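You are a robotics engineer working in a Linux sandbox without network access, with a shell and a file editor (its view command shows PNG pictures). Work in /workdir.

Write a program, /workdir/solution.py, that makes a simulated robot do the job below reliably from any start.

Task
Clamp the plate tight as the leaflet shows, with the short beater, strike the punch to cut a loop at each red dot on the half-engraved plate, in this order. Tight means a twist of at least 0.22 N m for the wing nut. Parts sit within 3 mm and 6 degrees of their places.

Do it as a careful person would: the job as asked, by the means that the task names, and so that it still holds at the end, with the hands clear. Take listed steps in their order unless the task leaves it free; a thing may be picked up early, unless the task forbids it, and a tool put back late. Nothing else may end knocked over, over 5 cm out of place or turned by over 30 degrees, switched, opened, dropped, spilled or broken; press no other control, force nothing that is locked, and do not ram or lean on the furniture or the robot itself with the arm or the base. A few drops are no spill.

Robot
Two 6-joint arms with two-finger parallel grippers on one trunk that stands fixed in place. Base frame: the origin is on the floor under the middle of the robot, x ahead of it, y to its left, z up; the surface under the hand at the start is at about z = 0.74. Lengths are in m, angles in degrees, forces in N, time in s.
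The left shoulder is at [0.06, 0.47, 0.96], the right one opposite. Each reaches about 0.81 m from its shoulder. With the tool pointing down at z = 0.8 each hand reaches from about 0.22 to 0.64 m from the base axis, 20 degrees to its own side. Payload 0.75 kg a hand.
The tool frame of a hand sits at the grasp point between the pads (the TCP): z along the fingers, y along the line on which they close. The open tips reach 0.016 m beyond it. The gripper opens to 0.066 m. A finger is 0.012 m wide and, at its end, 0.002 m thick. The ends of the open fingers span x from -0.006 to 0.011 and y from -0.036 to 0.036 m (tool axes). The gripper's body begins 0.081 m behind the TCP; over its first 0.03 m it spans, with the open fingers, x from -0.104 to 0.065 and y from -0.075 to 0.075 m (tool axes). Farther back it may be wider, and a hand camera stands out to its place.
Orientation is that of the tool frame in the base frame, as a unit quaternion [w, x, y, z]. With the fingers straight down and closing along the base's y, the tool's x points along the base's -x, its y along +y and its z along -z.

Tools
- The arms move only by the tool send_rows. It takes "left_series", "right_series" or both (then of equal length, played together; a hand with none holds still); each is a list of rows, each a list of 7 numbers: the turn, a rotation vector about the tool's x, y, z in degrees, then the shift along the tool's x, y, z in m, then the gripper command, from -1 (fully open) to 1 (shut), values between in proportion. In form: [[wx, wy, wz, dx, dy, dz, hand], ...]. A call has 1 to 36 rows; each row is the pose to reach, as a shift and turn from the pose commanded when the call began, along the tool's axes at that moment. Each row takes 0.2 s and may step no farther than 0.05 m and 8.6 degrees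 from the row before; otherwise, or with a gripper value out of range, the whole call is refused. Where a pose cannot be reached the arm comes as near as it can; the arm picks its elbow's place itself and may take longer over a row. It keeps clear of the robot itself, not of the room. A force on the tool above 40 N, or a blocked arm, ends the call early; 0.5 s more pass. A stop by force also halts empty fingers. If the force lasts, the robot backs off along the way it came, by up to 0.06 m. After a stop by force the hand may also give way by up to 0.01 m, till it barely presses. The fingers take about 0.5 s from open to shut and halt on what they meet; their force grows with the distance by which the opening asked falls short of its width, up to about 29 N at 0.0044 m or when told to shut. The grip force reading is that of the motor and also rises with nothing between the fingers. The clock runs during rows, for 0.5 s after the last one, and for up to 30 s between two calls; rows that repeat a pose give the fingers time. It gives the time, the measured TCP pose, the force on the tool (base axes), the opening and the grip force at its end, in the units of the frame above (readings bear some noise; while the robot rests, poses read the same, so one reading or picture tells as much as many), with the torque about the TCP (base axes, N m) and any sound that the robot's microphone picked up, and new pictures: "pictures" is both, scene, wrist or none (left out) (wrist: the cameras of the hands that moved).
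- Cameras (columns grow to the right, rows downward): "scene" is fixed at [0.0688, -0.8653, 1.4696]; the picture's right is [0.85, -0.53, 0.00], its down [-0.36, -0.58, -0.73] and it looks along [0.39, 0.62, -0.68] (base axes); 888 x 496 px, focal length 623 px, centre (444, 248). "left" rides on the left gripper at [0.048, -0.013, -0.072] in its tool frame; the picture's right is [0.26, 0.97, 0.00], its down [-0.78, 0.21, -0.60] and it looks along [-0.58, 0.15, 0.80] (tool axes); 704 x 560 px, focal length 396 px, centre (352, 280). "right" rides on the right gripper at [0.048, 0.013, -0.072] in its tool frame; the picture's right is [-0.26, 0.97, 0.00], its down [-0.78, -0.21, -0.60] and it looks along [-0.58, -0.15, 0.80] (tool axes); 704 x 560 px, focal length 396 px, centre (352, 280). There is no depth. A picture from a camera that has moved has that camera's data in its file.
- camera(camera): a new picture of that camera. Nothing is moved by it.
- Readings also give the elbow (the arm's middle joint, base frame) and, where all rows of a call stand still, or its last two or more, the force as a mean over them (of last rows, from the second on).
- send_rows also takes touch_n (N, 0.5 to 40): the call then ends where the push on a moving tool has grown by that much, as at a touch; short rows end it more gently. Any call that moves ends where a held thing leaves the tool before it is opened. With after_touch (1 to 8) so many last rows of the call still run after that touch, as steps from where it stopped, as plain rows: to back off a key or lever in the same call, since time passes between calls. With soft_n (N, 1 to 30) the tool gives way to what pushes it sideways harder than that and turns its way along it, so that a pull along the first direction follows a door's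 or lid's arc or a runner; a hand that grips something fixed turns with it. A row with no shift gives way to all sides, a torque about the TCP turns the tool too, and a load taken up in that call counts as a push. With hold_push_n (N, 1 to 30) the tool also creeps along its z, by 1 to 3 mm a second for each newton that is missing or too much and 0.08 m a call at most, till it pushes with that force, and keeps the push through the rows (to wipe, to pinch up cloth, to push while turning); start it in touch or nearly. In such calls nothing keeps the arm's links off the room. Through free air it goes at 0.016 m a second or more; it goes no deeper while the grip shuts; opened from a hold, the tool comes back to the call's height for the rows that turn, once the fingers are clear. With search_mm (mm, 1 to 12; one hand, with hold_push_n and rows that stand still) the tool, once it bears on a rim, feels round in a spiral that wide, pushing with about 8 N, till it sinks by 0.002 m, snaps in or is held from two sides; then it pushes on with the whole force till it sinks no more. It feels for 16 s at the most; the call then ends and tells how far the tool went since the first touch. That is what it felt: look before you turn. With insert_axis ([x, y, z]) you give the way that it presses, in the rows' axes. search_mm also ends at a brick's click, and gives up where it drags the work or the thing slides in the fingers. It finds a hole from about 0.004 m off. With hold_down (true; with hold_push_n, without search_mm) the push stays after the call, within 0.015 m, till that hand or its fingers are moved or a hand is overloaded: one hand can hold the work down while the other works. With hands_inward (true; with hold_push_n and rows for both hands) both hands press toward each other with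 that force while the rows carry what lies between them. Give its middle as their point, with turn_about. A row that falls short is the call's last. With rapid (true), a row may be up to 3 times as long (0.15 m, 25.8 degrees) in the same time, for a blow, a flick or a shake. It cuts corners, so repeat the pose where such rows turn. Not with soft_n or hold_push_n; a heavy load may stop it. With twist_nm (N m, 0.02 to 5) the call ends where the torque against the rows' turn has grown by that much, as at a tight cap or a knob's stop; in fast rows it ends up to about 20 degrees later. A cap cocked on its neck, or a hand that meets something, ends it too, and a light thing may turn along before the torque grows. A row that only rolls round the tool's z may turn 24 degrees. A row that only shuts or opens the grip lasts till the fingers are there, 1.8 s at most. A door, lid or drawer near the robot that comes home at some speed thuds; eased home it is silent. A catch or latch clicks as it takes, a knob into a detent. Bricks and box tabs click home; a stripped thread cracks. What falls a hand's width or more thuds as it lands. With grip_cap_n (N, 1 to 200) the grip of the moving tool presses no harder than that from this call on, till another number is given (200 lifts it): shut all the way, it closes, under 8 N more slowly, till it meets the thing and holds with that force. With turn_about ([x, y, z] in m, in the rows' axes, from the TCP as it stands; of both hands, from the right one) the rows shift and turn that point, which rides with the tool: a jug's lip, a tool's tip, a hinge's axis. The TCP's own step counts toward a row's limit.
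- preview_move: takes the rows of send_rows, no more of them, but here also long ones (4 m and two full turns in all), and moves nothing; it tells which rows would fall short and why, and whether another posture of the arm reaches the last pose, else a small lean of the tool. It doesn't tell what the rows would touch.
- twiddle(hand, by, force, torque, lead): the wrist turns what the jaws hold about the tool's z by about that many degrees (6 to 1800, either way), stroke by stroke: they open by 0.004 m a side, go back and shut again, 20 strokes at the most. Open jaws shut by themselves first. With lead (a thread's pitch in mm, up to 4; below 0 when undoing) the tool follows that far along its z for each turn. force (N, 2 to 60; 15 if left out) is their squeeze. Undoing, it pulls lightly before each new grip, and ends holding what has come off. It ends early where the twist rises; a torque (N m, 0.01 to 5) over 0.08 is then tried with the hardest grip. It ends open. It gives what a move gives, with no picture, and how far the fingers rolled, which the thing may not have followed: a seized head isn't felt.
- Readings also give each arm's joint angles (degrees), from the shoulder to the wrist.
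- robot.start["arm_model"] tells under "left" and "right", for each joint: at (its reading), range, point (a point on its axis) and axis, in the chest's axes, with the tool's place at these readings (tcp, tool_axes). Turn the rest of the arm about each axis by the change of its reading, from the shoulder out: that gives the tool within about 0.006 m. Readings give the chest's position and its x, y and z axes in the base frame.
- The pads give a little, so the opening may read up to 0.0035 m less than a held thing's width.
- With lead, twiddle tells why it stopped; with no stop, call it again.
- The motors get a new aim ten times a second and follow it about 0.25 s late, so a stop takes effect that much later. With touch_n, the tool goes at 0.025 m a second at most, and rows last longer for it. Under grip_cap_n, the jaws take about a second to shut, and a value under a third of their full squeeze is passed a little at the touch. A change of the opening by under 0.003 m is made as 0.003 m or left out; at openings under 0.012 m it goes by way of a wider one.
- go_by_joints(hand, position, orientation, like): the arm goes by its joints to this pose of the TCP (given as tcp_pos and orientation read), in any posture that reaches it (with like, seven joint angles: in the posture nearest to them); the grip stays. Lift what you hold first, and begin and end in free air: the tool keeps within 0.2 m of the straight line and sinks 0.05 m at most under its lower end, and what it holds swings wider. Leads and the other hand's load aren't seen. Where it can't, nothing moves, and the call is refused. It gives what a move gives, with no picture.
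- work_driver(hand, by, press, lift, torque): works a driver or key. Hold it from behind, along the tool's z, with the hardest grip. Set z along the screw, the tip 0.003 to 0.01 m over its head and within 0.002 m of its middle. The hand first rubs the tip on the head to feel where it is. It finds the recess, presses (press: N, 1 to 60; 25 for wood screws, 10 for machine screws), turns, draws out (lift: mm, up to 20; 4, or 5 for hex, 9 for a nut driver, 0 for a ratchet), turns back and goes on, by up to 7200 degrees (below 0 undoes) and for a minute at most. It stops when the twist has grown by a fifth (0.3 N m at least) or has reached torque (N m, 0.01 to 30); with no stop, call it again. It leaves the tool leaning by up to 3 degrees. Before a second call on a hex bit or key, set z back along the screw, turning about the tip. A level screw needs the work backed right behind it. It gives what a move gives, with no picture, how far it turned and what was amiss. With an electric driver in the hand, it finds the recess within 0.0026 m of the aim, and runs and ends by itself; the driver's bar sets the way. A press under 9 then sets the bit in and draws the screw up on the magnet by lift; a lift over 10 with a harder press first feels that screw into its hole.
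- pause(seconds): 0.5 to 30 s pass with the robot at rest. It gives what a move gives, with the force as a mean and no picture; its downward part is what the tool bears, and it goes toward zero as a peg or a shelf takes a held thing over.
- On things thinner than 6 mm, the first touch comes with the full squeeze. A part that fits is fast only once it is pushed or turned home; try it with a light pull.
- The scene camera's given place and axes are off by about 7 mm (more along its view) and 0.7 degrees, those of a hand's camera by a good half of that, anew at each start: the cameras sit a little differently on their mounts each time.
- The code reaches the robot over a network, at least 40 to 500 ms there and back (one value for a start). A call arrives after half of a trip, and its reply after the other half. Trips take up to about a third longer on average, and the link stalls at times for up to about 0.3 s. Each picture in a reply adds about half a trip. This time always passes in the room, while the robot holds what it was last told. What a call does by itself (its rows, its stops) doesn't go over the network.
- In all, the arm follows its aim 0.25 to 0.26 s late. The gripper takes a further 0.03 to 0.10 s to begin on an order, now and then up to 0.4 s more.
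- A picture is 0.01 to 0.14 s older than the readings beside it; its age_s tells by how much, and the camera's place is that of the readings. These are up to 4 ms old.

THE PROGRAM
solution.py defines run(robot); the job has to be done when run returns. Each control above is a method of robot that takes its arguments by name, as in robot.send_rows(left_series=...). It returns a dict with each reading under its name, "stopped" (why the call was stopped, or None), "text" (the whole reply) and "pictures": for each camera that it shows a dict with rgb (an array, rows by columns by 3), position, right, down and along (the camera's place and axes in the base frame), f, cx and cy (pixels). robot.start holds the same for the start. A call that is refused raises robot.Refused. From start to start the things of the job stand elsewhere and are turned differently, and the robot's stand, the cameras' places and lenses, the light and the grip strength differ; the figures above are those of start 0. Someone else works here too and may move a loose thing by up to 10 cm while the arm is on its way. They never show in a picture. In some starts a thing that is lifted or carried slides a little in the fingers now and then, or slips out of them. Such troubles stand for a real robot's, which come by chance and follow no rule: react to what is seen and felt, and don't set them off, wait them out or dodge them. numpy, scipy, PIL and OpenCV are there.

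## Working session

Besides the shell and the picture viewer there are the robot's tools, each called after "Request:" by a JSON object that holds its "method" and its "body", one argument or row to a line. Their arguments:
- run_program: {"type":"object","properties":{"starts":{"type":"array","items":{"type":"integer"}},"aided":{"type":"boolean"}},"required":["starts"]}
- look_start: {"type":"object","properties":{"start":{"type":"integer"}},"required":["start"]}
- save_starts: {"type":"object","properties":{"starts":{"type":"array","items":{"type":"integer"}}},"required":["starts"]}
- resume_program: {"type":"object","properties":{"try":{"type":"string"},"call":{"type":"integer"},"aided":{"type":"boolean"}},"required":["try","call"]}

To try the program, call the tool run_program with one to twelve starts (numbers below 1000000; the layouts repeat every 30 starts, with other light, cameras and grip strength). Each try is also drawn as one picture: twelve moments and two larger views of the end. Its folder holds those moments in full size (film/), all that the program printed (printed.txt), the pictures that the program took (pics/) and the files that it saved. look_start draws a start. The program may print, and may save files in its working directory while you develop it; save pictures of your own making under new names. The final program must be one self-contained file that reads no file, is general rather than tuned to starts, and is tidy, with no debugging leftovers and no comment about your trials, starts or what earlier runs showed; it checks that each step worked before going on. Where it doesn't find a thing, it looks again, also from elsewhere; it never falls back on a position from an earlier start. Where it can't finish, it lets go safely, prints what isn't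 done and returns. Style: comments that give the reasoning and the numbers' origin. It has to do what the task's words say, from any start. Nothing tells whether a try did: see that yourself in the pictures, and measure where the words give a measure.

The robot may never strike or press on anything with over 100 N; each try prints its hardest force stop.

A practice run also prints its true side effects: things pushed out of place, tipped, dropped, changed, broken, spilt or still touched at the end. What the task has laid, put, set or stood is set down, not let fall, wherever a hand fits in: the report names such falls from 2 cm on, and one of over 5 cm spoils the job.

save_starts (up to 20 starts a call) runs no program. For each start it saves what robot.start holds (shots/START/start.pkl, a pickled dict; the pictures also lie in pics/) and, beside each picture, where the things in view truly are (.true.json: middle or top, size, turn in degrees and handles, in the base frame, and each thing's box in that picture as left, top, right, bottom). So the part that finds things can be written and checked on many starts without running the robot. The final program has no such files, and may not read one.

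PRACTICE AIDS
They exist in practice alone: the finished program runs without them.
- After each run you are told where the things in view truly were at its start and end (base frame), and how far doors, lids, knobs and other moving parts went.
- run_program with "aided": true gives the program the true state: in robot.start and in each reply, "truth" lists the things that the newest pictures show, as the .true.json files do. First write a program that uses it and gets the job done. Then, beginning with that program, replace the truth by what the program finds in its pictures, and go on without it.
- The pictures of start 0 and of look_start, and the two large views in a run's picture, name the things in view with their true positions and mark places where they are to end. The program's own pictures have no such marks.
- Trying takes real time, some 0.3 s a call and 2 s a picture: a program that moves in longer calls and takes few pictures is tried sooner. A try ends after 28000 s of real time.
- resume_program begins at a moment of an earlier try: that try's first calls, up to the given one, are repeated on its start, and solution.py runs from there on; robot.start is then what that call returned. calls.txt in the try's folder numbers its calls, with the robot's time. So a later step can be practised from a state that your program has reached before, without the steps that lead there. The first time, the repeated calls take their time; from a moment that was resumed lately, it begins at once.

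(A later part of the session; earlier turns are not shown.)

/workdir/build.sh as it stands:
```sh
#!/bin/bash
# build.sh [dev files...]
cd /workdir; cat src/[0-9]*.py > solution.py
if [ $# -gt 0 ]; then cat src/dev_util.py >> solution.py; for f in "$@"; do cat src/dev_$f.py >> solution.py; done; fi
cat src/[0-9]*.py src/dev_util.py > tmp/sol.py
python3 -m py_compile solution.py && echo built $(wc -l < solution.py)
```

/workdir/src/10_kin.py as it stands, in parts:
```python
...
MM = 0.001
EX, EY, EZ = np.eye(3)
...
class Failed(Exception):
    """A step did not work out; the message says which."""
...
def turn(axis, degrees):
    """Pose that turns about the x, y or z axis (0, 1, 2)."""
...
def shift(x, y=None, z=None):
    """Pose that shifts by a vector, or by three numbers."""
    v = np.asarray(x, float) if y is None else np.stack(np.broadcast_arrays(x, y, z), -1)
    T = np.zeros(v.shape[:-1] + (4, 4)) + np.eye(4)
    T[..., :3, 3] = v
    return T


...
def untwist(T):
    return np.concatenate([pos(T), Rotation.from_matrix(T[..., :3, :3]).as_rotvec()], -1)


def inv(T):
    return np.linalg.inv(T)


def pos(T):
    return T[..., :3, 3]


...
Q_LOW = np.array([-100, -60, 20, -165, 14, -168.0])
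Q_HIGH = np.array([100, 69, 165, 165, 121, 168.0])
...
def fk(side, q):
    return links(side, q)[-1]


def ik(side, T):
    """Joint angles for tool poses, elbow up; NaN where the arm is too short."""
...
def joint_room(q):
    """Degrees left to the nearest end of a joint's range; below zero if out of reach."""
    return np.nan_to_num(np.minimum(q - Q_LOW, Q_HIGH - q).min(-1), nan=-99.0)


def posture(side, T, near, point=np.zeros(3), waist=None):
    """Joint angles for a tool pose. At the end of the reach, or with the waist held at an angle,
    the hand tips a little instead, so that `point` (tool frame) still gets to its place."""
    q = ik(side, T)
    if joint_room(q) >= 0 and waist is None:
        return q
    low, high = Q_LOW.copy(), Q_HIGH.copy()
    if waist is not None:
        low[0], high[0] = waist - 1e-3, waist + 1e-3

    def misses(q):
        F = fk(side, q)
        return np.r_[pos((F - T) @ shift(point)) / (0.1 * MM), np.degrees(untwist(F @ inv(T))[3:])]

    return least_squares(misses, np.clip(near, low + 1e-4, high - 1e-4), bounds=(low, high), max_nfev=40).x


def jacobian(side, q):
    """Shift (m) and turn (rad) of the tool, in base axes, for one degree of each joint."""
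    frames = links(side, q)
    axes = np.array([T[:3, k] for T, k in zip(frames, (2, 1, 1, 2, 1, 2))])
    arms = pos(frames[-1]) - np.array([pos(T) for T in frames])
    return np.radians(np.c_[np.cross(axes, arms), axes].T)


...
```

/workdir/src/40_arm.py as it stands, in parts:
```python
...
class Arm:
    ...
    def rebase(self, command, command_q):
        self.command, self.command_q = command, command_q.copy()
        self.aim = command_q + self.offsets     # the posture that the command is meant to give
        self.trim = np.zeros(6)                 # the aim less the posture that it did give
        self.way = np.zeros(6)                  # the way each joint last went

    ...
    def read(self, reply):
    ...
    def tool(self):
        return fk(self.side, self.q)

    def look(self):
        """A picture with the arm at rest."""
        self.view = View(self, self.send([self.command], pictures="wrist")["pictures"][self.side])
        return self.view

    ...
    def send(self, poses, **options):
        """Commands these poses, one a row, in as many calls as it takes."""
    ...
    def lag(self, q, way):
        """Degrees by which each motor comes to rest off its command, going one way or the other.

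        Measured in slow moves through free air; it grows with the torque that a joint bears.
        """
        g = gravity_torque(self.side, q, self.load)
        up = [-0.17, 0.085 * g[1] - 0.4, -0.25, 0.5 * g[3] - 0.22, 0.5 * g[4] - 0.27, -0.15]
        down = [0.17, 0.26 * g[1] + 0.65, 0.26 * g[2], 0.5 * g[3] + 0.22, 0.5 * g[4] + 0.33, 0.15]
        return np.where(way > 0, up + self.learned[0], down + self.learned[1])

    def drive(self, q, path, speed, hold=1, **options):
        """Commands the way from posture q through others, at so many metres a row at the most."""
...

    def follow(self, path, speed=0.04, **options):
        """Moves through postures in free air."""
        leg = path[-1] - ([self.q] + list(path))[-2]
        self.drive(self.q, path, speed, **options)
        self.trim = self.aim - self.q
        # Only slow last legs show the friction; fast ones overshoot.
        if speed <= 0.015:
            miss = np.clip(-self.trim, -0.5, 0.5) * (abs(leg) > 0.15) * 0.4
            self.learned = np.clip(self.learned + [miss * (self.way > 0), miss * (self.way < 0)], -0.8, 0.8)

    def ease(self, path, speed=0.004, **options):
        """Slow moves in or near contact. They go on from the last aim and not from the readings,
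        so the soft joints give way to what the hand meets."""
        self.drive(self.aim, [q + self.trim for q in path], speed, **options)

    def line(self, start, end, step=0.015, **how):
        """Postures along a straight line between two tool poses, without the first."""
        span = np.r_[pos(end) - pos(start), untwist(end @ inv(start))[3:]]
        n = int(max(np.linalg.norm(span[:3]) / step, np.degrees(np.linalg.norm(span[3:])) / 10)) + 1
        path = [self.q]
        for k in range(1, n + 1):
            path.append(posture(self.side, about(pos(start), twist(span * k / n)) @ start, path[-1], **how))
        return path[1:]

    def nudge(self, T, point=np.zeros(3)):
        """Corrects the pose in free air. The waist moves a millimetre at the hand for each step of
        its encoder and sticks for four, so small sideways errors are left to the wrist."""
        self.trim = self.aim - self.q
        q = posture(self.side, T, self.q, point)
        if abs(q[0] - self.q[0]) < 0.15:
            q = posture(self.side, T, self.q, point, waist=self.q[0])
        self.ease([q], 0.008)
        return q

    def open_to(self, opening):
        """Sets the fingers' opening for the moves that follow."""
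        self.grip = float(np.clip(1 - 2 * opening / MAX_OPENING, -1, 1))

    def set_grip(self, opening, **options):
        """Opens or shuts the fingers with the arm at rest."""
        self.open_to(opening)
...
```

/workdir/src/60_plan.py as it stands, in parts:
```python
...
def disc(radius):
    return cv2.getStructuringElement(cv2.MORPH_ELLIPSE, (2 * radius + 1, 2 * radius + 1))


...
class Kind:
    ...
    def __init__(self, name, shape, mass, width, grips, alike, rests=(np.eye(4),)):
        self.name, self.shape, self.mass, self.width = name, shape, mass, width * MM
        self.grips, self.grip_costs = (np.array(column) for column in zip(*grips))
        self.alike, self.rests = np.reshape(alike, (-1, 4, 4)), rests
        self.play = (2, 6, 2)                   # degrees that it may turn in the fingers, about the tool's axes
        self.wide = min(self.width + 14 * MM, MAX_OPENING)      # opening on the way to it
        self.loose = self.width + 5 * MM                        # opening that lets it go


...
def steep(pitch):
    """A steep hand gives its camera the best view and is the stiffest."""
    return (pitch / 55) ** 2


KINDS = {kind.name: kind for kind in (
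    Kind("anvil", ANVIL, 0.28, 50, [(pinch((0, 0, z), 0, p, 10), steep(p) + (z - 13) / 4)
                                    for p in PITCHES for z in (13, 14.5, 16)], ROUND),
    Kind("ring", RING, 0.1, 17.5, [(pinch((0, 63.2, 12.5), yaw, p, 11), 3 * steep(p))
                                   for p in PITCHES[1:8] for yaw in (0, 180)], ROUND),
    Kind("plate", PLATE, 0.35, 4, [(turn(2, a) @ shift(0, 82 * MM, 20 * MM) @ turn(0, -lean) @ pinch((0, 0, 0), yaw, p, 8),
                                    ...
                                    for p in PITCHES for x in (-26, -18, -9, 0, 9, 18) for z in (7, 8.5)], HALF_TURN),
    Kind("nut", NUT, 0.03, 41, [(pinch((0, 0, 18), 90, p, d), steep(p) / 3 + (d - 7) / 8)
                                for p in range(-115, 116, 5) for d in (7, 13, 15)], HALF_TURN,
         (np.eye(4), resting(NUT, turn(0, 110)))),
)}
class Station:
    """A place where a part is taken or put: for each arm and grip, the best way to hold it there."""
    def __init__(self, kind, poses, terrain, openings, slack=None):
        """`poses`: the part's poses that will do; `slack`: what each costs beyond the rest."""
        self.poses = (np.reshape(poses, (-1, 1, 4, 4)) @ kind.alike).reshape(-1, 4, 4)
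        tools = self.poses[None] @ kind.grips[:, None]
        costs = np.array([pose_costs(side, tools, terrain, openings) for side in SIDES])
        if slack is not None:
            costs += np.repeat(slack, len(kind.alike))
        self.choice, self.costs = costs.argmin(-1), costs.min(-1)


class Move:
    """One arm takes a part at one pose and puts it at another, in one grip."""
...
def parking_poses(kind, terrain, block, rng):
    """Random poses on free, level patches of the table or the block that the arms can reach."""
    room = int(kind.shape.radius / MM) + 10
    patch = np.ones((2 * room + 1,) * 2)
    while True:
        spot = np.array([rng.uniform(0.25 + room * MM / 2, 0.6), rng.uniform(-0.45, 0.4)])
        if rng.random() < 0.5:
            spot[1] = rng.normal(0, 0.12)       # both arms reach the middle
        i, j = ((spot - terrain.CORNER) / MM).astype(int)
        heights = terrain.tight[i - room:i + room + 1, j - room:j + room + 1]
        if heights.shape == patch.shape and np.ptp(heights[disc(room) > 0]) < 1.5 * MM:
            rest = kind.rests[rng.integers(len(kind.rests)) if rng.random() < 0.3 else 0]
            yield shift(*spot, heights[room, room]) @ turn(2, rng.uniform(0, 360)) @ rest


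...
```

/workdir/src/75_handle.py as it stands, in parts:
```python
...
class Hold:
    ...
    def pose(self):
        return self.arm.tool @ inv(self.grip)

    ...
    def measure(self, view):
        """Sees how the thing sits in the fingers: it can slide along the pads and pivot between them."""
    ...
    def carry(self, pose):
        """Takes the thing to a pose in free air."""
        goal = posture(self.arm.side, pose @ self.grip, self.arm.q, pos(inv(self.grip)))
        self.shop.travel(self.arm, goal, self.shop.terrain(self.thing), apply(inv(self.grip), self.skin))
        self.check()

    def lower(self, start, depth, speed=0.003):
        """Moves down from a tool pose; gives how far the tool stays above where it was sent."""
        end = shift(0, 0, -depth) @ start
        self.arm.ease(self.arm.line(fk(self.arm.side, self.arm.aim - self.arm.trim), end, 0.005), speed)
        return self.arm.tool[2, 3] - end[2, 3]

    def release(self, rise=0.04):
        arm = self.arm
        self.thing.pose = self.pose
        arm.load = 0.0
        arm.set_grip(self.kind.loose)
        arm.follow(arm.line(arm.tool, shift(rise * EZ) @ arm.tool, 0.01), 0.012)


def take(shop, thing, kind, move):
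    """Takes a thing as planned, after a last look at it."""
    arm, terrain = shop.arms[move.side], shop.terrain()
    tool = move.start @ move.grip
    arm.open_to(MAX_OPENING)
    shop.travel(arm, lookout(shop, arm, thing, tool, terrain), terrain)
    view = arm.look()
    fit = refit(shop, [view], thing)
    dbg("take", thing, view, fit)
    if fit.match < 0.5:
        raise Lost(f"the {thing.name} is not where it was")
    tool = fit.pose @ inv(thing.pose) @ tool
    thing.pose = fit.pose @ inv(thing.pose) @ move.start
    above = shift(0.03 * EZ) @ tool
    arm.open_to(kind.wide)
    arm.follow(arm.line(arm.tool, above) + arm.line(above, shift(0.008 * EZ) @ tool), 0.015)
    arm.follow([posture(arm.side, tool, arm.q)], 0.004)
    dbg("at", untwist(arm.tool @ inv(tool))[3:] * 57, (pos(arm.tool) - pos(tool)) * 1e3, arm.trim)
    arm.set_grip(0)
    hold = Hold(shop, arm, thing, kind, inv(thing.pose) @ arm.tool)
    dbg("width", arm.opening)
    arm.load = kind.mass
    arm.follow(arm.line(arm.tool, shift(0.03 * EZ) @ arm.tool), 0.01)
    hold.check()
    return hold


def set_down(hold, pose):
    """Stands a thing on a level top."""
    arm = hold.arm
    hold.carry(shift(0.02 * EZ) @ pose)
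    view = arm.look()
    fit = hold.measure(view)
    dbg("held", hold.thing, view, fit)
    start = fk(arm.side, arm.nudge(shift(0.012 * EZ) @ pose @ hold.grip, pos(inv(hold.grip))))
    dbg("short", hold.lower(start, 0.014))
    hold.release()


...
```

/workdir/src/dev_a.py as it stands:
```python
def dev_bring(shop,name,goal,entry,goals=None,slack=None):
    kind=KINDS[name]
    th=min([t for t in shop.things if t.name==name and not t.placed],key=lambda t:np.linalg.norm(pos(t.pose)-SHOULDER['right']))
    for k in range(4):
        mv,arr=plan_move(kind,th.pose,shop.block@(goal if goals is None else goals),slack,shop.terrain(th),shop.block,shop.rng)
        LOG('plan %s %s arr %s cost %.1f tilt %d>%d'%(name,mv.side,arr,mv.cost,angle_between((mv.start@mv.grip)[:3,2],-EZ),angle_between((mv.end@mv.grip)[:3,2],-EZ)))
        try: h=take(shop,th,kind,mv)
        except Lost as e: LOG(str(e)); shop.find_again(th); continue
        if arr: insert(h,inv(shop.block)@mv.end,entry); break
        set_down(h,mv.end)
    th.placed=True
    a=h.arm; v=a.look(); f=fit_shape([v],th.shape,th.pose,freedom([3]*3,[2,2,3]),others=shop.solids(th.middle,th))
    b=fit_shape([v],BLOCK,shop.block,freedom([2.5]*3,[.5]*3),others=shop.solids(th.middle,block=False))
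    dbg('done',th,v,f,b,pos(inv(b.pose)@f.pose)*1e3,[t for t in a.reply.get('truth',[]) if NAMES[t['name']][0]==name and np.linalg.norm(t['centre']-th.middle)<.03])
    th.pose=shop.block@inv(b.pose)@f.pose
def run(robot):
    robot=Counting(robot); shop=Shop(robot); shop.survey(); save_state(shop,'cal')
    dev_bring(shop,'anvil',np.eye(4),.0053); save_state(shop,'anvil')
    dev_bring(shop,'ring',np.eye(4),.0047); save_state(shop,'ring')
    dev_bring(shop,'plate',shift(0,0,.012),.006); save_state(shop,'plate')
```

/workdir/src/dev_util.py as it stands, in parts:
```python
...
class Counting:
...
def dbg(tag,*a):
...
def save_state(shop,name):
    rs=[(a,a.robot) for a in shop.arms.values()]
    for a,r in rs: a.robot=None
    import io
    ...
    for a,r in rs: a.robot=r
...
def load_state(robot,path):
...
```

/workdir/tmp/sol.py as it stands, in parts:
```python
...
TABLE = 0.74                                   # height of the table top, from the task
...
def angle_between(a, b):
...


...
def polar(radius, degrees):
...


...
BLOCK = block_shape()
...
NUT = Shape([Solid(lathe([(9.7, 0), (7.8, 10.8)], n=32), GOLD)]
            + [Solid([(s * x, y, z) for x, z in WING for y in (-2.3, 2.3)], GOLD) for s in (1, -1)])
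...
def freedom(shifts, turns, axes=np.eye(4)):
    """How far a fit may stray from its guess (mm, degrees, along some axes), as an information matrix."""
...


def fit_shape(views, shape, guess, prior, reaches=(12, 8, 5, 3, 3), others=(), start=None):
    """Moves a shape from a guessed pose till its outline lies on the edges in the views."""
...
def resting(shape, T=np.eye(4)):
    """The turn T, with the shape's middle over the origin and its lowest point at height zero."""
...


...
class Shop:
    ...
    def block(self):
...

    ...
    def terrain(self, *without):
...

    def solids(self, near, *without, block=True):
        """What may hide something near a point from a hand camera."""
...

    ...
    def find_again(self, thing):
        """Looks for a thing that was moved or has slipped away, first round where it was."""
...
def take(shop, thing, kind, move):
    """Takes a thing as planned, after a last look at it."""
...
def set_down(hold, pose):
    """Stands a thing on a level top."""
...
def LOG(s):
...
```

```bash
cd /workdir
python3 - <<'E'
s=open('src/10_kin.py').read()
i=s.index('def posture'); j=s.index('def jacobian')
s=s[:i]+'''def posture(side, T, near, point=np.zeros(3), keep=()):
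    """Joint angles for a tool pose. At the end of the reach, or with some joints kept as in `near`,
    the hand tips a little instead, so that `point` (tool frame) still gets to its place."""
    q = ik(side, T)
    if joint_room(q) >= 0 and not keep:
        return q
    q, free = np.array(near), np.setdiff1d(range(6), keep)

    def misses(x):
        q[free] = x
        F = fk(side, q)
        return np.r_[pos((F - T) @ shift(point)) / (0.1 * MM), np.degrees(untwist(F @ inv(T))[3:])]

    low, high = Q_LOW[free], Q_HIGH[free]
    q[free] = least_squares(misses, np.clip(q[free], low + 1e-3, high - 1e-3), bounds=(low, high), max_nfev=40).x
    return q


'''+s[j:]
open('src/10_kin.py','w').write(s)

s=open('src/40_arm.py').read()
i=s.index('        up = [-0.17'); j=s.index('        return np.where(way > 0, up')
s=s[:i]+'''        up = [-0.13, 0.085 * g[1] - 0.4, -0.15, 0.5 * g[3] - 0.15, 0.5 * g[4] - 0.1, -0.1]
        down = [0.15, 0.24 * g[1] + 0.6, 0.15 * g[2], 0.5 * g[3] + 0.15, 0.5 * g[4] + 0.28, 0.1]
'''+s[j:]
i=s.index('    def follow('); j=s.index('    def line(')
s=s[:i]+'''    def follow(self, path, speed=0.04, **options):
        """Moves through postures in free air."""
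        leg = path[-1] - ([self.q] + list(path))[-2]
        self.drive(self.q, path, speed, **options)
        # Only slow last legs show the friction; fast ones overshoot.
        if speed <= 0.015:
            miss = np.clip(self.q - self.aim, -0.5, 0.5) * (abs(leg) > 0.4) * 0.35
            self.learned = np.clip(self.learned + [miss * (self.way > 0), miss * (self.way < 0)], -0.8, 0.8)

    def ease(self, path, speed=0.004, **options):
        """Slow moves in or near contact. They go on from the last aim and not from the readings,
        so the soft joints give way to what the hand meets."""
        self.drive(self.aim, path, speed, **options)

    def dipped(self, q, depth):
        """The posture in which the shoulder alone has taken the tool down by so much."""
        return q + np.array([0, depth / -jacobian(self.side, q)[2, 1], 0, 0, 0, 0])

    def line_up(self, T, height, point=np.zeros(3), tolerance=0.6 * MM):
        """Gets ready to come down onto a pose by the shoulder alone; gives the posture down there.

        The shoulder moves smoothly, but the other joints stick and then jump by half a degree,
        some 2 mm at the tool. So they are set beforehand: the wrist is drawn back and brought up
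        again till the shoulder's arc takes `point` (tool frame) through its place.
        """
        hover = self.dipped(posture(self.side, T, self.q, point), -height)
        change = np.where(abs(hover - self.q) > [0.3, 0.15, 0.7, 2, 2, 2], hover - self.q, 0)
        if change.any():
            self.follow([self.q + change], 0.01)
        for attempt in range(8):
            landing = posture(self.side, T, self.q, point, keep=(0, 2, 3, 4, 5))
            miss = np.linalg.norm(pos((fk(self.side, landing) - T) @ shift(point)))
            change = (posture(self.side, T, self.q, point, keep=(0, 2)) - self.q) * [0, 0, 0, 1, 1, 1]
            if attempt == 7 or (miss < tolerance * (1 + attempt / 6) and abs(change).max() < 1):
                dbg("line_up", attempt, miss * 1e3)
                return landing
            moves = abs(change) > [1, 1, 1, 0.1, 0.1, 0.4]
            self.follow([self.q + (change - 1.1) * moves, self.q + change * moves], 0.008)

'''+s[j:]
i=s.index('    def nudge('); j=s.index('    def open_to(')
s=s[:i]+s[j:]
s=s.replace("        self.trim = np.zeros(6)                 # the aim less the posture that it did give\n","")
open('src/40_arm.py','w').write(s)

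s=open('src/75_handle.py').read()
i=s.index('    def lower('); j=s.index('    def release(')
s=s[:i]+'''    def line_up(self, pose, height, tolerance=0.6 * MM):
        return self.arm.line_up(pose @ self.grip, height, pos(inv(self.grip)), tolerance)

    def above(self, pose):
        """How far the thing is over a pose."""
        return self.pose[2, 3] - pose[2, 3]

'''+s[j:]
s=s.replace('''    arm.follow(arm.line(arm.tool, above) + arm.line(above, shift(0.008 * EZ) @ tool), 0.015)
    arm.follow([posture(arm.side, tool, arm.q)], 0.004)
    dbg("at", untwist(arm.tool @ inv(tool))[3:] * 57, (pos(arm.tool) - pos(tool)) * 1e3, arm.trim)
''','''    hover = arm.dipped(posture(arm.side, tool, arm.q), -7 * MM)
    arm.follow(arm.line(arm.tool, above) + arm.line(above, fk(arm.side, hover)), 0.012)
    arm.follow([arm.line_up(tool, 7 * MM, tolerance=1.2 * MM)], 0.004)
    dbg("at", untwist(arm.tool @ inv(tool))[3:] * 57, (pos(arm.tool) - pos(tool)) * 1e3)
''')
i=s.index('    start = fk(arm.side, arm.nudge(shift(0.012')
s=s[:i]+'''    arm.drive(arm.q, [arm.dipped(hold.line_up(pose, 8 * MM, 3 * MM), 2.5 * MM)], 0.003)
    dbg("down", hold.above(pose) * 1e3)
    hold.release()


def align(hold, goal, entry):
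    """Brings a thing just over its place (block frame) by sight. Gives that place as this arm sees it,
    and the posture in which the thing enters it."""
    shop, arm, thing = hold.shop, hold.arm, hold.thing
    site, spread = shop.block, inv(freedom([2.5] * 3, [0.5] * 3))
    hold.carry(shift((entry + 0.03) * EZ) @ site @ goal)
    for k in range(4):
        view = arm.look()
        held = hold.measure(view)
        others = shop.solids(hold.pose[:3, 3], thing, block=False) + [(s, hold.pose) for s in thing.shape.solids]
        fit = fit_shape([view], BLOCK, site, inv(spread), (14, 9, 5, 3, 3), others)
        if fit.match > 0.45:
            site, spread = fit.pose, inv(fit.information)
        spread = spread + inv(freedom([0.4] * 3, [0.1] * 3))
        mouth = shift((entry - MM) * EZ) @ site @ goal
        before = arm.q
        landing = hold.line_up(mouth, 7 * MM)
        dbg("align", thing, view, held, fit, pos(inv(shop.block) @ site) * 1e3, pos(inv(hold.grip)) * 1e3)
        if k and abs(arm.q - before).max() < 0.6:
            break
    return site @ goal, landing


def insert(hold, goal, entry):
    """Puts a thing into its place; `entry` is the height over that at which it could catch on a rim."""
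    arm = hold.arm
    seat, landing = align(hold, goal, entry)
    arm.drive(arm.q, [arm.dipped(landing, 4 * MM)], 0.003)
    dbg("entry", (hold.above(seat) - entry) * 1e3, arm.force)
    if hold.above(seat) > entry - 2 * MM:
        raise Failed("stuck")
    start = fk(arm.side, arm.aim)
    arm.ease(arm.line(start, shift(0, 0, -3 * MM) @ seat @ hold.grip, 0.005))
    dbg("seat", hold.above(seat) * 1e3, arm.force)
    hold.release()
'''
open('src/75_handle.py','w').write(s)
E
cat > src/dev_b.py <<'E'
def leaning(T,most,rises=(0,)):
    opts=[(a,t,r) for r in rises for a,t in [(0,0)]+[(a,t) for t in most for a in range(0,360,45)]]
    return np.array([shift(0,0,r*MM)@T@turn(2,a)@turn(0,t)@turn(2,-a) for a,t,r in opts]),np.array([t*.2+r*.15 for a,t,r in opts])
def run(robot):
    robot=Counting(robot); shop=load_state(robot,'/workdir/runs/017_start0/state_plate.pkl')
    for a in (120,-120,0):
        g=turn(2,a)@shift(.135,0,0)
        dev_bring(shop,'post',g,.0095); save_state(shop,'post%d'%a)
    for a in (120,-120):
        g=turn(2,a)@shift(.108,0,.04)
        dev_bring(shop,'strap',g,.0284); save_state(shop,'strap%d'%a)
E
python3 - <<'E'
s=open('/workdir/src/dev_a.py').read()
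i=s.index('def run(')
open('/workdir/src/dev_util.py','a').write(s[:i]); open('/workdir/src/dev_a.py','w').write(s[i:])
E
./build.sh b
```

```text
built 1741
```

Request:
{"method": "resume_program", "body": {
  "try": "runs/017_start0",
  "call": 103,
  "aided": true
}}

```text
start 0: the program crashed; ended at 282 s after 20 calls; force stops 0; side effects: chase post is still touched; picture: runs/019_start0/film.png
truly, at the start (base frame, m): round anvil middle [0.483, 0.41, 0.749], turned 123.0 degrees; leather ring middle [0.564, 0.164, 0.749], turned -102.0 degrees; half-engraved plate middle [0.346, 0.258, 0.754], turned 12.0 degrees; heel post middle [0.38, -0.269, 0.76], turned 9.0 degrees; clamp strap middle [0.64, -0.111, 0.746], turned -93.0 degrees; heel post middle [0.537, -0.372, 0.76], turned -109.0 degrees; clamp strap middle [0.428, -0.374, 0.746], turned -41.0 degrees; heel post middle [0.569, -0.452, 0.76], turned 179.0 degrees; clamp strap middle [0.637, -0.264, 0.746], turned 113.0 degrees; wing nut middle [0.639, -0.187, 0.747], turned -19.0 degrees; wing nut middle [0.269, -0.146, 0.747], turned 73.0 degrees; wing nut middle [0.535, -0.246, 0.747], turned -152.0 degrees; short beater middle [0.464, -0.569, 0.762], turned -176.0 degrees
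truly, at the end (base frame, m): leather ring middle [0.455, -0.059, 0.779], turned -124.0 degrees; half-engraved plate middle [0.454, -0.059, 0.796], turned -90.0 degrees; heel post middle [0.387, 0.056, 0.798], turned -107.0 degrees; clamp strap middle [0.64, -0.111, 0.746], turned -93.0 degrees; heel post middle [0.537, -0.372, 0.76], turned -109.0 degrees; clamp strap middle [0.428, -0.374, 0.746], turned -41.0 degrees; heel post middle [0.569, -0.452, 0.76], turned 179.0 degrees; clamp strap middle [0.637, -0.264, 0.746], turned 113.0 degrees; wing nut middle [0.639, -0.187, 0.747], turned -19.0 degrees; wing nut middle [0.269, -0.146, 0.747], turned 73.0 degrees; wing nut middle [0.535, -0.246, 0.747], turned -152.0 degrees; short beater middle [0.464, -0.569, 0.762], turned -176.0 degrees; teal punch middle [0.669, 0.343, 0.806], turned -96.0 degrees; punch stand middle [0.67, 0.346, 0.761], turned -96.0 degrees
Traceback (most recent call last):
  File "solution.py", line 1738, in run
    dev_bring(shop,'post',g,.0095); save_state(shop,'post%d'%a)
    ~~~~~~~~~^^^^^^^^^^^^^^^^^^^^^
  File "solution.py", line 1724, in dev_bring
    if arr: insert(h,inv(shop.block)@mv.end,entry); break
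            ~~~~~~^^^^^^^^^^^^^^^^^^^^^^^^^^^^^^^^
  File "solution.py", line 1573, in insert
    raise Failed("stuck")
<run_path>.Failed: stuck
```

```bash
cd /workdir; cat $(ls -d runs/0* | tail -1)/log.txt | sed "s/'size[^]]*]//; s/{'name'[^,]*,//"
```

```text
[103 234s] plan post right arr True cost 1.3 tilt 29>30
[106 248s] take post m0.65/49 [ 1.8 -0.2  0.3] #19
[108 251s] line_up 1 0.4477
[109 253s] at [ 0.27 -0.26 -0.03] [1.03 0.46 0.51]
[110 254s] width 0.0164
[116 272s] line_up 1 0.6157
[116 272s] align post m0.85/54 m0.95/58 [-0.98 -0.61 -0.77] [-11.91  -0.3   31.37] #20
[122 280s] line_up 5 0.4747
[122 280s] align post m0.80/54 m0.90/86 [-1.08 -0.89  0.3 ] [-11.79  -0.26  31.44] #21
[123 282s] entry -1.783 [-2.1 -8.5  3.8]
```

```bash
cd /workdir; cat > tmp/m.py <<'E'
import sys,cv2,glob,numpy as np
# m.py run cols scale names...
r=glob.glob('/workdir/runs/%03d_*'%int(sys.argv[1].split(':')[0])+(sys.argv[1].split(':')[1] if ':' in sys.argv[1] else ''))[0]; cols=int(sys.argv[2]); sc=float(sys.argv[3])
ims=[cv2.imread(r+'/d%03d.jpg'%int(n) if n.isdigit() else r+'/'+n) for n in sys.argv[4:]]
ims=[cv2.resize(i,None,fx=sc,fy=sc,interpolation=cv2.INTER_AREA) for i in ims]
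h=max(i.shape[0] for i in ims); w=max(i.shape[1] for i in ims); M=np.zeros(((len(ims)+cols-1)//cols*h,cols*w,3),np.uint8)
for k,i in enumerate(ims): M[k//cols*h:k//cols*h+i.shape[0],k%cols*w:k%cols*w+i.shape[1]]=i
cv2.imwrite('/workdir/tmp/a.png',M)
E
python3 tmp/m.py 19 3 0.75 19 20 21; ls runs/019_start0/film
```

```text
00_98s.png
01_130s.png
02_145s.png
03_154s.png
04_166s.png
05_184s.png
06_195s.png
07_217s.png
08_229s.png
09_242s.png
10_271s.png
11_282s.png
```

View /workdir/tmp/a.png

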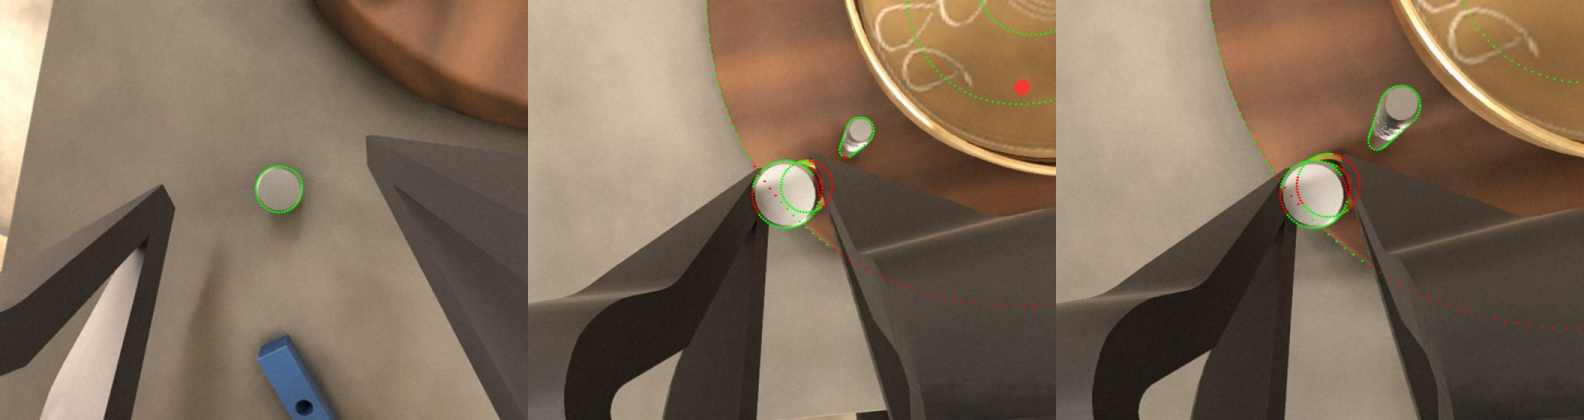

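```bash
cd /workdir; python3 - <<'E'
s=open('src/40_arm.py').read()
s=s.replace('''    def dipped(self''','''    def relax(self):
        """Takes the strain off whatever the hand touches: the joints are told to stay where they are."""
        q = self.q
        self.command_q = self.motors - (self.lag(q, np.ones(6)) + self.lag(q, -np.ones(6))) / 2
        self.send([fk(self.side, self.command_q)])
        self.aim, self.way = q, np.zeros(6)

    def stir(self, radius):
        """Draws a small level circle with waist and wrist, while shoulder and elbow keep their push."""
        share = np.array([0.3, 0, 0, 1, 1, 0])
        steer = share[:, None] * np.linalg.pinv(jacobian(self.side, self.aim)[:2] * share)
        middle = self.aim
        self.ease([middle + steer @ polar(radius, a) for a in range(0, 361, 45)] + [middle], 0.01)

    def dipped(self''')
open('src/40_arm.py','w').write(s)
s=open('src/75_handle.py').read()
i=s.index('def insert(')
s=s[:i]+'''def press_to(hold, seat, depth):
    """Pushes a thing down till it is no more than `depth` over its seat, feeling round if it catches."""
    for radius in (1.5, 2.5, 3.5, 4.5):
        dbg("press", hold.above(seat) * 1e3, depth * 1e3, hold.arm.force, (pos(hold.pose) - pos(seat))[:2] * 1e3)
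        if hold.above(seat) < depth:
            return True
        hold.arm.stir(radius * MM)
    return hold.above(seat) < depth


def insert(hold, goal, entry):
    """Puts a thing into its place; `entry` is the height over that at which it could catch on a rim."""
    arm = hold.arm
    for attempt in range(4):
        seat, landing = align(hold, goal, entry)
        # 5 mm of overtravel press with 5 to 15 N, depending on the arm's reach.
        arm.drive(arm.q, [arm.dipped(landing, 5 * MM)], 0.003)
        entered = press_to(hold, seat, entry - 2.8 * MM)
        while entered and hold.above(seat) > 1.2 * MM:
            before = hold.above(seat)
            down = min(before + 3 * MM, 8 * MM)
            arm.drive(arm.q, arm.line(arm.tool, shift(0, 0, -down) @ arm.tool, 0.004), 0.003)
            entered = press_to(hold, seat, max(before - 2 * MM, 2.2 * MM))
            if before < 3 * MM:
                break
        if entered:
            dbg("seat", hold.above(seat) * 1e3, arm.force)
            return hold.release()
        arm.follow(arm.line(arm.tool, shift(0, 0, entry + 0.01 - hold.above(seat)) @ arm.tool, 0.005), 0.006)
    raise Failed(f"the {hold.thing.name} does not go into its place")
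'''
s=s.replace('''        self.thing.pose = self.pose
        arm.load = 0.0
''','''        self.thing.pose = self.pose
        arm.load = 0.0
        arm.relax()
''')
open('src/75_handle.py','w').write(s)
s=open('src/60_plan.py').read()
s=s.replace('''    """A steep hand gives its camera the best view and is the stiffest."""
    return (pitch / 55) ** 2''','''    """A steep hand is the stiffest. Tipped backward, its camera looks straight down and misses the foot."""
    return (pitch / 55) ** 2 + max(-pitch, 0) / 25''')
s=s.replace("steep(p) / 3 + (d - 7) / 8","(p / 95) ** 2 + (d - 7) / 8")
open('src/60_plan.py','w').write(s)
s=open('src/dev_util.py').read()
s=s.replace("[t for t in a.reply.get('truth',[])","[(((t['centre']-pos(shop.block))*1e3).round(),t['yaw'],t['tilt']) for t in a.reply.get('truth',[])")
open('src/dev_util.py','w').write(s)
E
./build.sh b; cat > log.sh <<'E'
#!/bin/bash
cd /workdir; cat $(ls -d runs/${1:-0}* | tail -1)/log.txt | sed 's/np.float64//g; s/array//g; s/  */ /g'
E
chmod +x log.sh
```

```text
built 1774
```

Request:
{"method": "resume_program", "body": {
  "try": "runs/017_start0",
  "call": 103,
  "aided": true
}}

```text
start 0: the program crashed; ended at 442 s after 116 calls; force stops 0; side effects: none; picture: runs/020_start0/film.png
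truly, at the start (base frame, m): round anvil middle [0.483, 0.41, 0.749], turned 123.0 degrees; leather ring middle [0.564, 0.164, 0.749], turned -102.0 degrees; half-engraved plate middle [0.346, 0.258, 0.754], turned 12.0 degrees; heel post middle [0.38, -0.269, 0.76], turned 9.0 degrees; clamp strap middle [0.64, -0.111, 0.746], turned -93.0 degrees; heel post middle [0.537, -0.372, 0.76], turned -109.0 degrees; clamp strap middle [0.428, -0.374, 0.746], turned -41.0 degrees; heel post middle [0.569, -0.452, 0.76], turned 179.0 degrees; clamp strap middle [0.637, -0.264, 0.746], turned 113.0 degrees; wing nut middle [0.639, -0.187, 0.747], turned -19.0 degrees; wing nut middle [0.269, -0.146, 0.747], turned 73.0 degrees; wing nut middle [0.535, -0.246, 0.747], turned -152.0 degrees; short beater middle [0.464, -0.569, 0.762], turned -176.0 degrees
truly, at the end (base frame, m): leather ring middle [0.455, -0.059, 0.779], turned -124.0 degrees; half-engraved plate middle [0.454, -0.059, 0.796], turned -90.0 degrees; heel post middle [0.388, 0.057, 0.79], turned -112.0 degrees; clamp strap middle [0.64, -0.111, 0.746], turned -93.0 degrees; heel post middle [0.387, -0.177, 0.79], turned -6.0 degrees; clamp strap middle [0.401, 0.033, 0.816], turned -60.0 degrees; heel post middle [0.59, -0.06, 0.79], turned -130.0 degrees; clamp strap middle [0.637, -0.264, 0.746], turned 113.0 degrees; wing nut middle [0.639, -0.187, 0.747], turned -19.0 degrees; wing nut middle [0.269, -0.146, 0.747], turned 73.0 degrees; wing nut middle [0.535, -0.246, 0.747], turned -152.0 degrees; short beater middle [0.464, -0.569, 0.762], turned -176.0 degrees; leaflet middle [0.801, -0.128, 0.873], turned -94.0 degrees; teal punch middle [0.669, 0.343, 0.806], turned -96.0 degrees; punch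 stand middle [0.67, 0.346, 0.761], turned -96.0 degrees
Traceback (most recent call last):
  File "solution.py", line 1774, in run
    dev_bring(shop,'strap',g,.0284); save_state(shop,'strap%d'%a)
    ~~~~~~~~~^^^^^^^^^^^^^^^^^^^^^^
  File "solution.py", line 1753, in dev_bring
    mv,arr=plan_move(kind,th.pose,shop.block@(goal if goals is None else goals),slack,shop.terrain(th),shop.block,shop.rng)
           ~~~~~~~~~^^^^^^^^^^^^^^^^^^^^^^^^^^^^^^^^^^^^^^^^^^^^^^^^^^^^^^^^^^^^^^^^^^^^^^^^^^^^^^^^^^^^^^^^^^^^^^^^^^^^^^^
  File "solution.py", line 1231, in plan_move
    raise Failed(f"no arm reaches the {kind.name}" + ("'s place" if np.isfinite(start.costs.min()) else ""))
<run_path>.Failed: no arm reaches the strap
```

```bash
cd /workdir; ./log.sh
```

```text
[103 234s] plan post right arr True cost 1.4 tilt 29>30
[106 248s] take post m0.85/123 [1.3 1.2 0.7] #19
[108 251s] line_up 0 0.8245
[109 252s] at [ 0. -0.3 -0.04] [-0.61 0.05 0.19]
[110 254s] width 0.0168
[117 271s] line_up 3 0.6455
[117 271s] align post m0.74/117 m0.90/158 [-0.42 -0.37 -0.15] [18. 0.35 25.15] #20
[122 278s] line_up 3 0.3376
[122 278s] align post m0.83/102 m0.85/118 [-0.33 -0.6 0.21] [17.9 0.14 27.78] #21
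[125 282s] line_up 2 0.4797
[125 282s] align post m0.82/102 m0.88/127 [-0.42 -0.32 0.19] [17.87 0.1 27.87] #22
[126 284s] press 4.35 6.7 [-2.7 -8.7 1.6] [ 0.03 -1.04]
[127 286s] press 0.07002 2.35 [-2.6 -7.5 5.3] [ 0.5 -0.91]
[127 286s] seat 0.07002 [-2.6 -7.5 5.3]
[131 291s] done post m0.93/89 m0.89/167 [-66.84 116.76 -0.34] [(([-63., 119., 20.]), -112.0, 0)] #23
[131 291s] STATE post120 at call 131
[131 291s] plan post right arr True cost 0.1 tilt 10>10
[133 297s] take post m0.60/97 [-1.9 -3. -0.2] #24
[134 299s] line_up 0 0.2389
[135 301s] at [-0. -0.19 0.04] [ 0.14 0.17 -0.01]
[136 302s] width 0.0168
[141 313s] line_up 1 0.4869
[141 313s] align post m0.68/94 m0.87/134 [ 1.3 -0.47 0.49] [ 7.17 -0.04 31.68] #25
[143 316s] line_up 0 0.4727
[143 316s] align post m0.74/94 m0.75/138 [ 1.29 -0.6 0.53] [ 7.34 -0.07 31.49] #26
[146 320s] line_up 2 0.4941
[146 320s] align post m0.71/94 m0.78/141 [ 1.35 -0.79 0.73] [ 7.28 -0.06 31.55] #27
[148 322s] line_up 1 0.5056
[148 322s] align post m0.75/95 m0.78/141 [ 1.41 -0.58 0.81] [ 7.26 -0.06 31.62] #28
[149 324s] press 5.813 6.7 [-1.7 -1.8 6.8] [-0.52 0.42]
[150 326s] press -1.202 3.813 [ 1.5 -0.3 8.3] [0.19 1.32]
[150 326s] seat -1.202 [ 1.5 -0.3 8.3]
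[154 331s] done post m0.92/74 m0.81/178 [ -67.25 -116.12 -0.15] [(([ -64., -115., 20.]), -6.0, 0)] #29
[154 331s] STATE post-120 at call 154
[154 331s] plan post right arr True cost 1.6 tilt 37>38
[156 338s] take post m0.73/118 [-0.8 -1.7 2.6] #30
[158 341s] line_up 0 0.8981
[159 342s] at [-0.03 0.21 -0.23] [-0.19 -0.6 -3.89]
[160 344s] width 0.0164
[169 361s] line_up 5 0.8548
[169 361s] align post m0.68/117 m0.58/172 [0.37 1.65 0.73] [17.96 0.02 21.2 ] #31
[173 367s] line_up 2 0.7325
[173 367s] align post m0.57/129 m0.43/124 [0.37 1.65 0.73] [20.1 0.21 20.29] #32
[179 374s] line_up 4 0.8592
[179 374s] align post m0.56/130 m0.48/154 [0.51 1.31 0.75] [20.49 0.1 19.87] #33
[184 381s] line_up 3 0.1403
[184 381s] align post m0.69/105 m0.53/193 [0.61 1.52 0.39] [17.99 -0.04 22.28] #34
[185 383s] press 6.78 6.7 [-3.2 -4.1 3.2] [-1.63 -1.06]
[186 386s] press 3.067 6.7 [ 0.9 -0.2 1.5] [-1.57 -1.06]
[187 388s] press 1.197 2.2 [-8.7 -8.6 4.7] [-0.86 -0.29]
[187 388s] seat 1.197 [-8.7 -8.6 4.7]
[191 393s] done post m0.92/53 m0.47/138 [134.59 -0.11 0.58] [(([139., 2., 20.]), -130.0, 0)] #35
[191 393s] STATE post0 at call 191
[191 393s] plan strap right arr True cost 1.1 tilt 9>10
[193 402s] take strap m0.99/152 [-1.4 0.4 0.2] #36
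[194 404s] line_up 0 0.8293
[195 405s] at [ 0.2 -0.33 0.15] [ 0.57 -0.81 -0.42]
[196 407s] width 0.0172
[203 420s] line_up 3 0.2483
[203 420s] align strap m1.00/105 m0.84/97 [-0.76 0.66 0.03] [-14.01 -0.2 21.11] #37
[206 424s] line_up 1 0.5957
[206 424s] align strap m0.98/105 m0.94/64 [-0.57 0.58 0.22] [-14.03 -0.18 21.16] #38
[210 429s] line_up 2 0.4657
[210 429s] align strap m1.00/105 m0.88/85 [-0.56 0.56 0.38] [-13.95 -0.15 21.03] #39
[211 430s] line_up 0 0.4907
[211 430s] align strap m1.00/105 m0.93/74 [-0.47 0.6 0.51] [-13.97 -0.14 21.05] #40
[212 432s] press 20.53 25.6 [-4.3 -6.7 -0.2] [-0.37 -0.82]
[213 434s] press 11.81 18.53 [1.7 3. 2.4] [-0.34 -0.62]
[214 435s] press 2.3 9.81 [2.3 2.2 1.5] [-0.39 -0.77]
[215 437s] press -0.507 2.2 [ 9.5 8.7 12.4] [ 0.02 -0.51]
[215 437s] seat -0.507 [ 9.5 8.7 12.4]
[219 442s] done strap m0.99/95 m0.76/94 [-54.16 93.02 39.97] [(([-50., 95., 46.]), -60.0, 0)] #41
[219 442s] STATE strap120 at call 219
```

```bash
cd /workdir; tail -2 runs/020_start0/calls.txt; python3 - <<'E'
s=open('src/60_plan.py').read()
s=s.replace("(np.eye(4), resting(NUT, turn(0, 110)))),","[resting(NUT, turn(0, a)) for a in (0, 20, -20, 20, -20, 110)]),")
s=s.replace("rest = kind.rests[rng.integers(len(kind.rests)) if rng.random() < 0.3 else 0]","rest = kind.rests[rng.integers(len(kind.rests))]")
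s=s.replace("(p / 95) ** 2 + (d - 7) / 8","(d - 7) / 8")
s=s.replace('''        if slack is not None:''','''        costs += kind.tilt_cost * (angle_between(tools[..., :3, 2], -EZ) / 55) ** 2
        if slack is not None:''')
s=s.replace("        self.play = (2, 6, 2) ","        self.tilt_cost = 0.5\n        self.play = (2, 6, 2) ")
open('src/60_plan.py','w').write(s)
E
cat > src/dev_c.py <<'E'
def run(robot):
    robot=Counting(robot); shop=load_state(robot,'/workdir/runs/020_start0/state_strap120.pkl')
    kind=KINDS['nut']; th=[t for t in shop.things if t.name=='nut' and t.middle[1]<-.23][0]
    goals=shop.block@turn(2,120)@shift(.108,0,.066)@turn(2,np.arange(0,180,10))
    # upright on the table where the left arm reaches it
    for k in range(5):
        ter=shop.terrain(th); start=Station(kind,th.pose,ter,(kind.width,kind.wide)); goal=Station(kind,goals,ter,(kind.width,kind.loose))
        goal.costs[:,angle_between(kind.grips[:,:3,2],-EZ)>6]=np.inf
        mv=Move(kind,start,goal); arr=np.isfinite(mv.cost)
        if not arr:
            best=np.inf; spots=parking_poses(kind,ter,shop.block,shop.rng); stops=[]
            for n in range(150):
                st=Station(kind,next(spots),ter,(kind.width,kind.wide)); m=Move(kind,start,st); c=m.cost+min(Move(kind,st,goal).cost,20+30*angle_between(st.poses[0][:3,2],EZ)/90)
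                if c<best: best,mv=c,m
        LOG('plan %s arr %s cost %.1f tilt %d>%d to %s %d'%(mv.side,arr,mv.cost,angle_between((mv.start@mv.grip)[:3,2],-EZ),angle_between((mv.end@mv.grip)[:3,2],-EZ),pos(mv.end),angle_between(mv.end[:3,2],EZ)))
        h=take(shop,th,kind,mv)
        if arr: break
        set_down(h,mv.end); shop.find_again(th); LOG('now %s %d'%(pos(th.pose),angle_between(th.pose[:3,2],EZ)))
    seat,landing=align(h,inv(shop.block)@mv.end,.0024); save_state(shop,'nut'); pickle.dump((h.grip,seat,landing,h.arm.side,shop.things.index(th)),open('hold.pkl','wb'))
E
./build.sh c
```

```text
218 440.9 s send_rows
219 441.9 s send_rows
built 1784
```

Request:
{"method": "resume_program", "body": {
  "try": "runs/020_start0",
  "call": 219,
  "aided": true
}}

```text
start 0: the program crashed; ended at 655 s after 90 calls; force stops 0; side effects: none; picture: runs/021_start0/film.png
truly, at the start (base frame, m): round anvil middle [0.483, 0.41, 0.749], turned 123.0 degrees; leather ring middle [0.564, 0.164, 0.749], turned -102.0 degrees; half-engraved plate middle [0.346, 0.258, 0.754], turned 12.0 degrees; heel post middle [0.38, -0.269, 0.76], turned 9.0 degrees; clamp strap middle [0.64, -0.111, 0.746], turned -93.0 degrees; heel post middle [0.537, -0.372, 0.76], turned -109.0 degrees; clamp strap middle [0.428, -0.374, 0.746], turned -41.0 degrees; heel post middle [0.569, -0.452, 0.76], turned 179.0 degrees; clamp strap middle [0.637, -0.264, 0.746], turned 113.0 degrees; wing nut middle [0.639, -0.187, 0.747], turned -19.0 degrees; wing nut middle [0.269, -0.146, 0.747], turned 73.0 degrees; wing nut middle [0.535, -0.246, 0.747], turned -152.0 degrees; short beater middle [0.464, -0.569, 0.762], turned -176.0 degrees
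truly, at the end (base frame, m): leather ring middle [0.455, -0.059, 0.779], turned -124.0 degrees; half-engraved plate middle [0.454, -0.059, 0.796], turned -90.0 degrees; heel post middle [0.388, 0.057, 0.79], turned -112.0 degrees; clamp strap middle [0.64, -0.111, 0.746], turned -93.0 degrees; heel post middle [0.387, -0.177, 0.79], turned -6.0 degrees; clamp strap middle [0.401, 0.033, 0.816], turned -60.0 degrees; heel post middle [0.59, -0.06, 0.79], turned -130.0 degrees; clamp strap middle [0.637, -0.264, 0.746], turned 113.0 degrees; wing nut middle [0.639, -0.187, 0.747], turned -19.0 degrees; wing nut middle [0.269, -0.146, 0.747], turned 73.0 degrees; wing nut middle [0.479, -0.086, 0.804], turned -139.0 degrees; short beater middle [0.464, -0.569, 0.762], turned -176.0 degrees
Traceback (most recent call last):
  File "solution.py", line 1783, in run
    set_down(h,mv.end); shop.find_again(th); LOG('now %s %d'%(pos(th.pose),angle_between(th.pose[:3,2],EZ)))
                        ~~~~~~~~~~~~~~~^^^^
  File "solution.py", line 1423, in find_again
    thing.pose = self.find(thing.name, 1, self.peek(arm, near, 0.33), near)[0]
                 ~~~~~~~~~^^^^^^^^^^^^^^^^^^^^^^^^^^^^^^^^^^^^^^^^^^^^^^^^^
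  File "solution.py", line 1396, in find
    raise Failed(f"a {name} was not found")
<run_path>.Failed: a nut was not found
```

```bash
cd /workdir; ./log.sh
```

```text
[219 442s] plan right arr False cost 3.0 tilt 29>60 to [ 0.47 -0.09 0.8 ] 20
[221 454s] take nut m0.86/127 [1.5 1.2 1.8] #42
[224 458s] line_up 1 0.5881
[225 460s] at [-0.52 -0.01 -0.38] [-0.68 -0.66 -0.8 ]
[226 461s] width 0.0408
[229 471s] held nut m0.71/105 #43
[231 474s] line_up 1 0.9294
[232 476s] down 0.6395
[237 486s] find nut 0 []
[239 491s] find nut 1 []
[241 497s] find nut 2 []
[243 503s] find nut 3 []
[265 553s] find nut 4 []
[287 606s] find nut 5 []
```

```bash
cd /workdir; python3 - <<'E'
s=open('src/60_plan.py').read()
s=s.replace("np.ptp(heights[disc(room) > 0]) < 1.5 * MM","heights[disc(room) > 0].max() < TABLE + MM")
s=s.replace("yield shift(*spot, heights[room, room])","yield shift(*spot, TABLE)")
s=s.replace("free, level patches of the table or the block that the arms can reach","free patches of the table")
open('src/60_plan.py','w').write(s)
E
./build.sh c
```

```text
built 1784
```

Request:
{"method": "resume_program", "body": {
  "try": "runs/020_start0",
  "call": 219,
  "aided": true
}}

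```text
start 0: the program ran to its end; ended at 636 s after 87 calls; force stops 0; side effects: chase nut is still touched; picture: runs/022_start0/film.png
truly, at the start (base frame, m): round anvil middle [0.483, 0.41, 0.749], turned 123.0 degrees; leather ring middle [0.564, 0.164, 0.749], turned -102.0 degrees; half-engraved plate middle [0.346, 0.258, 0.754], turned 12.0 degrees; heel post middle [0.38, -0.269, 0.76], turned 9.0 degrees; clamp strap middle [0.64, -0.111, 0.746], turned -93.0 degrees; heel post middle [0.537, -0.372, 0.76], turned -109.0 degrees; clamp strap middle [0.428, -0.374, 0.746], turned -41.0 degrees; heel post middle [0.569, -0.452, 0.76], turned 179.0 degrees; clamp strap middle [0.637, -0.264, 0.746], turned 113.0 degrees; wing nut middle [0.639, -0.187, 0.747], turned -19.0 degrees; wing nut middle [0.269, -0.146, 0.747], turned 73.0 degrees; wing nut middle [0.535, -0.246, 0.747], turned -152.0 degrees; short beater middle [0.464, -0.569, 0.762], turned -176.0 degrees
truly, at the end (base frame, m): leather ring middle [0.455, -0.059, 0.779], turned -124.0 degrees; half-engraved plate middle [0.454, -0.059, 0.796], turned -90.0 degrees; heel post middle [0.388, 0.057, 0.79], turned -112.0 degrees; clamp strap middle [0.64, -0.111, 0.746], turned -93.0 degrees; heel post middle [0.387, -0.177, 0.79], turned -6.0 degrees; clamp strap middle [0.401, 0.033, 0.816], turned -60.0 degrees; heel post middle [0.59, -0.06, 0.79], turned -130.0 degrees; clamp strap middle [0.637, -0.264, 0.746], turned 113.0 degrees; wing nut middle [0.639, -0.187, 0.747], turned -19.0 degrees; wing nut middle [0.269, -0.146, 0.747], turned 73.0 degrees; wing nut middle [0.402, 0.035, 0.856], turned -50.0 degrees; short beater middle [0.464, -0.569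, 0.762], turned -176.0 degrees; teal punch middle [0.669, 0.343, 0.806], turned -96.0 degrees; leaflet middle [0.801, -0.128, 0.873], turned -94.0 degrees; punch stand middle [0.67, 0.346, 0.761], turned -96.0 degrees
```

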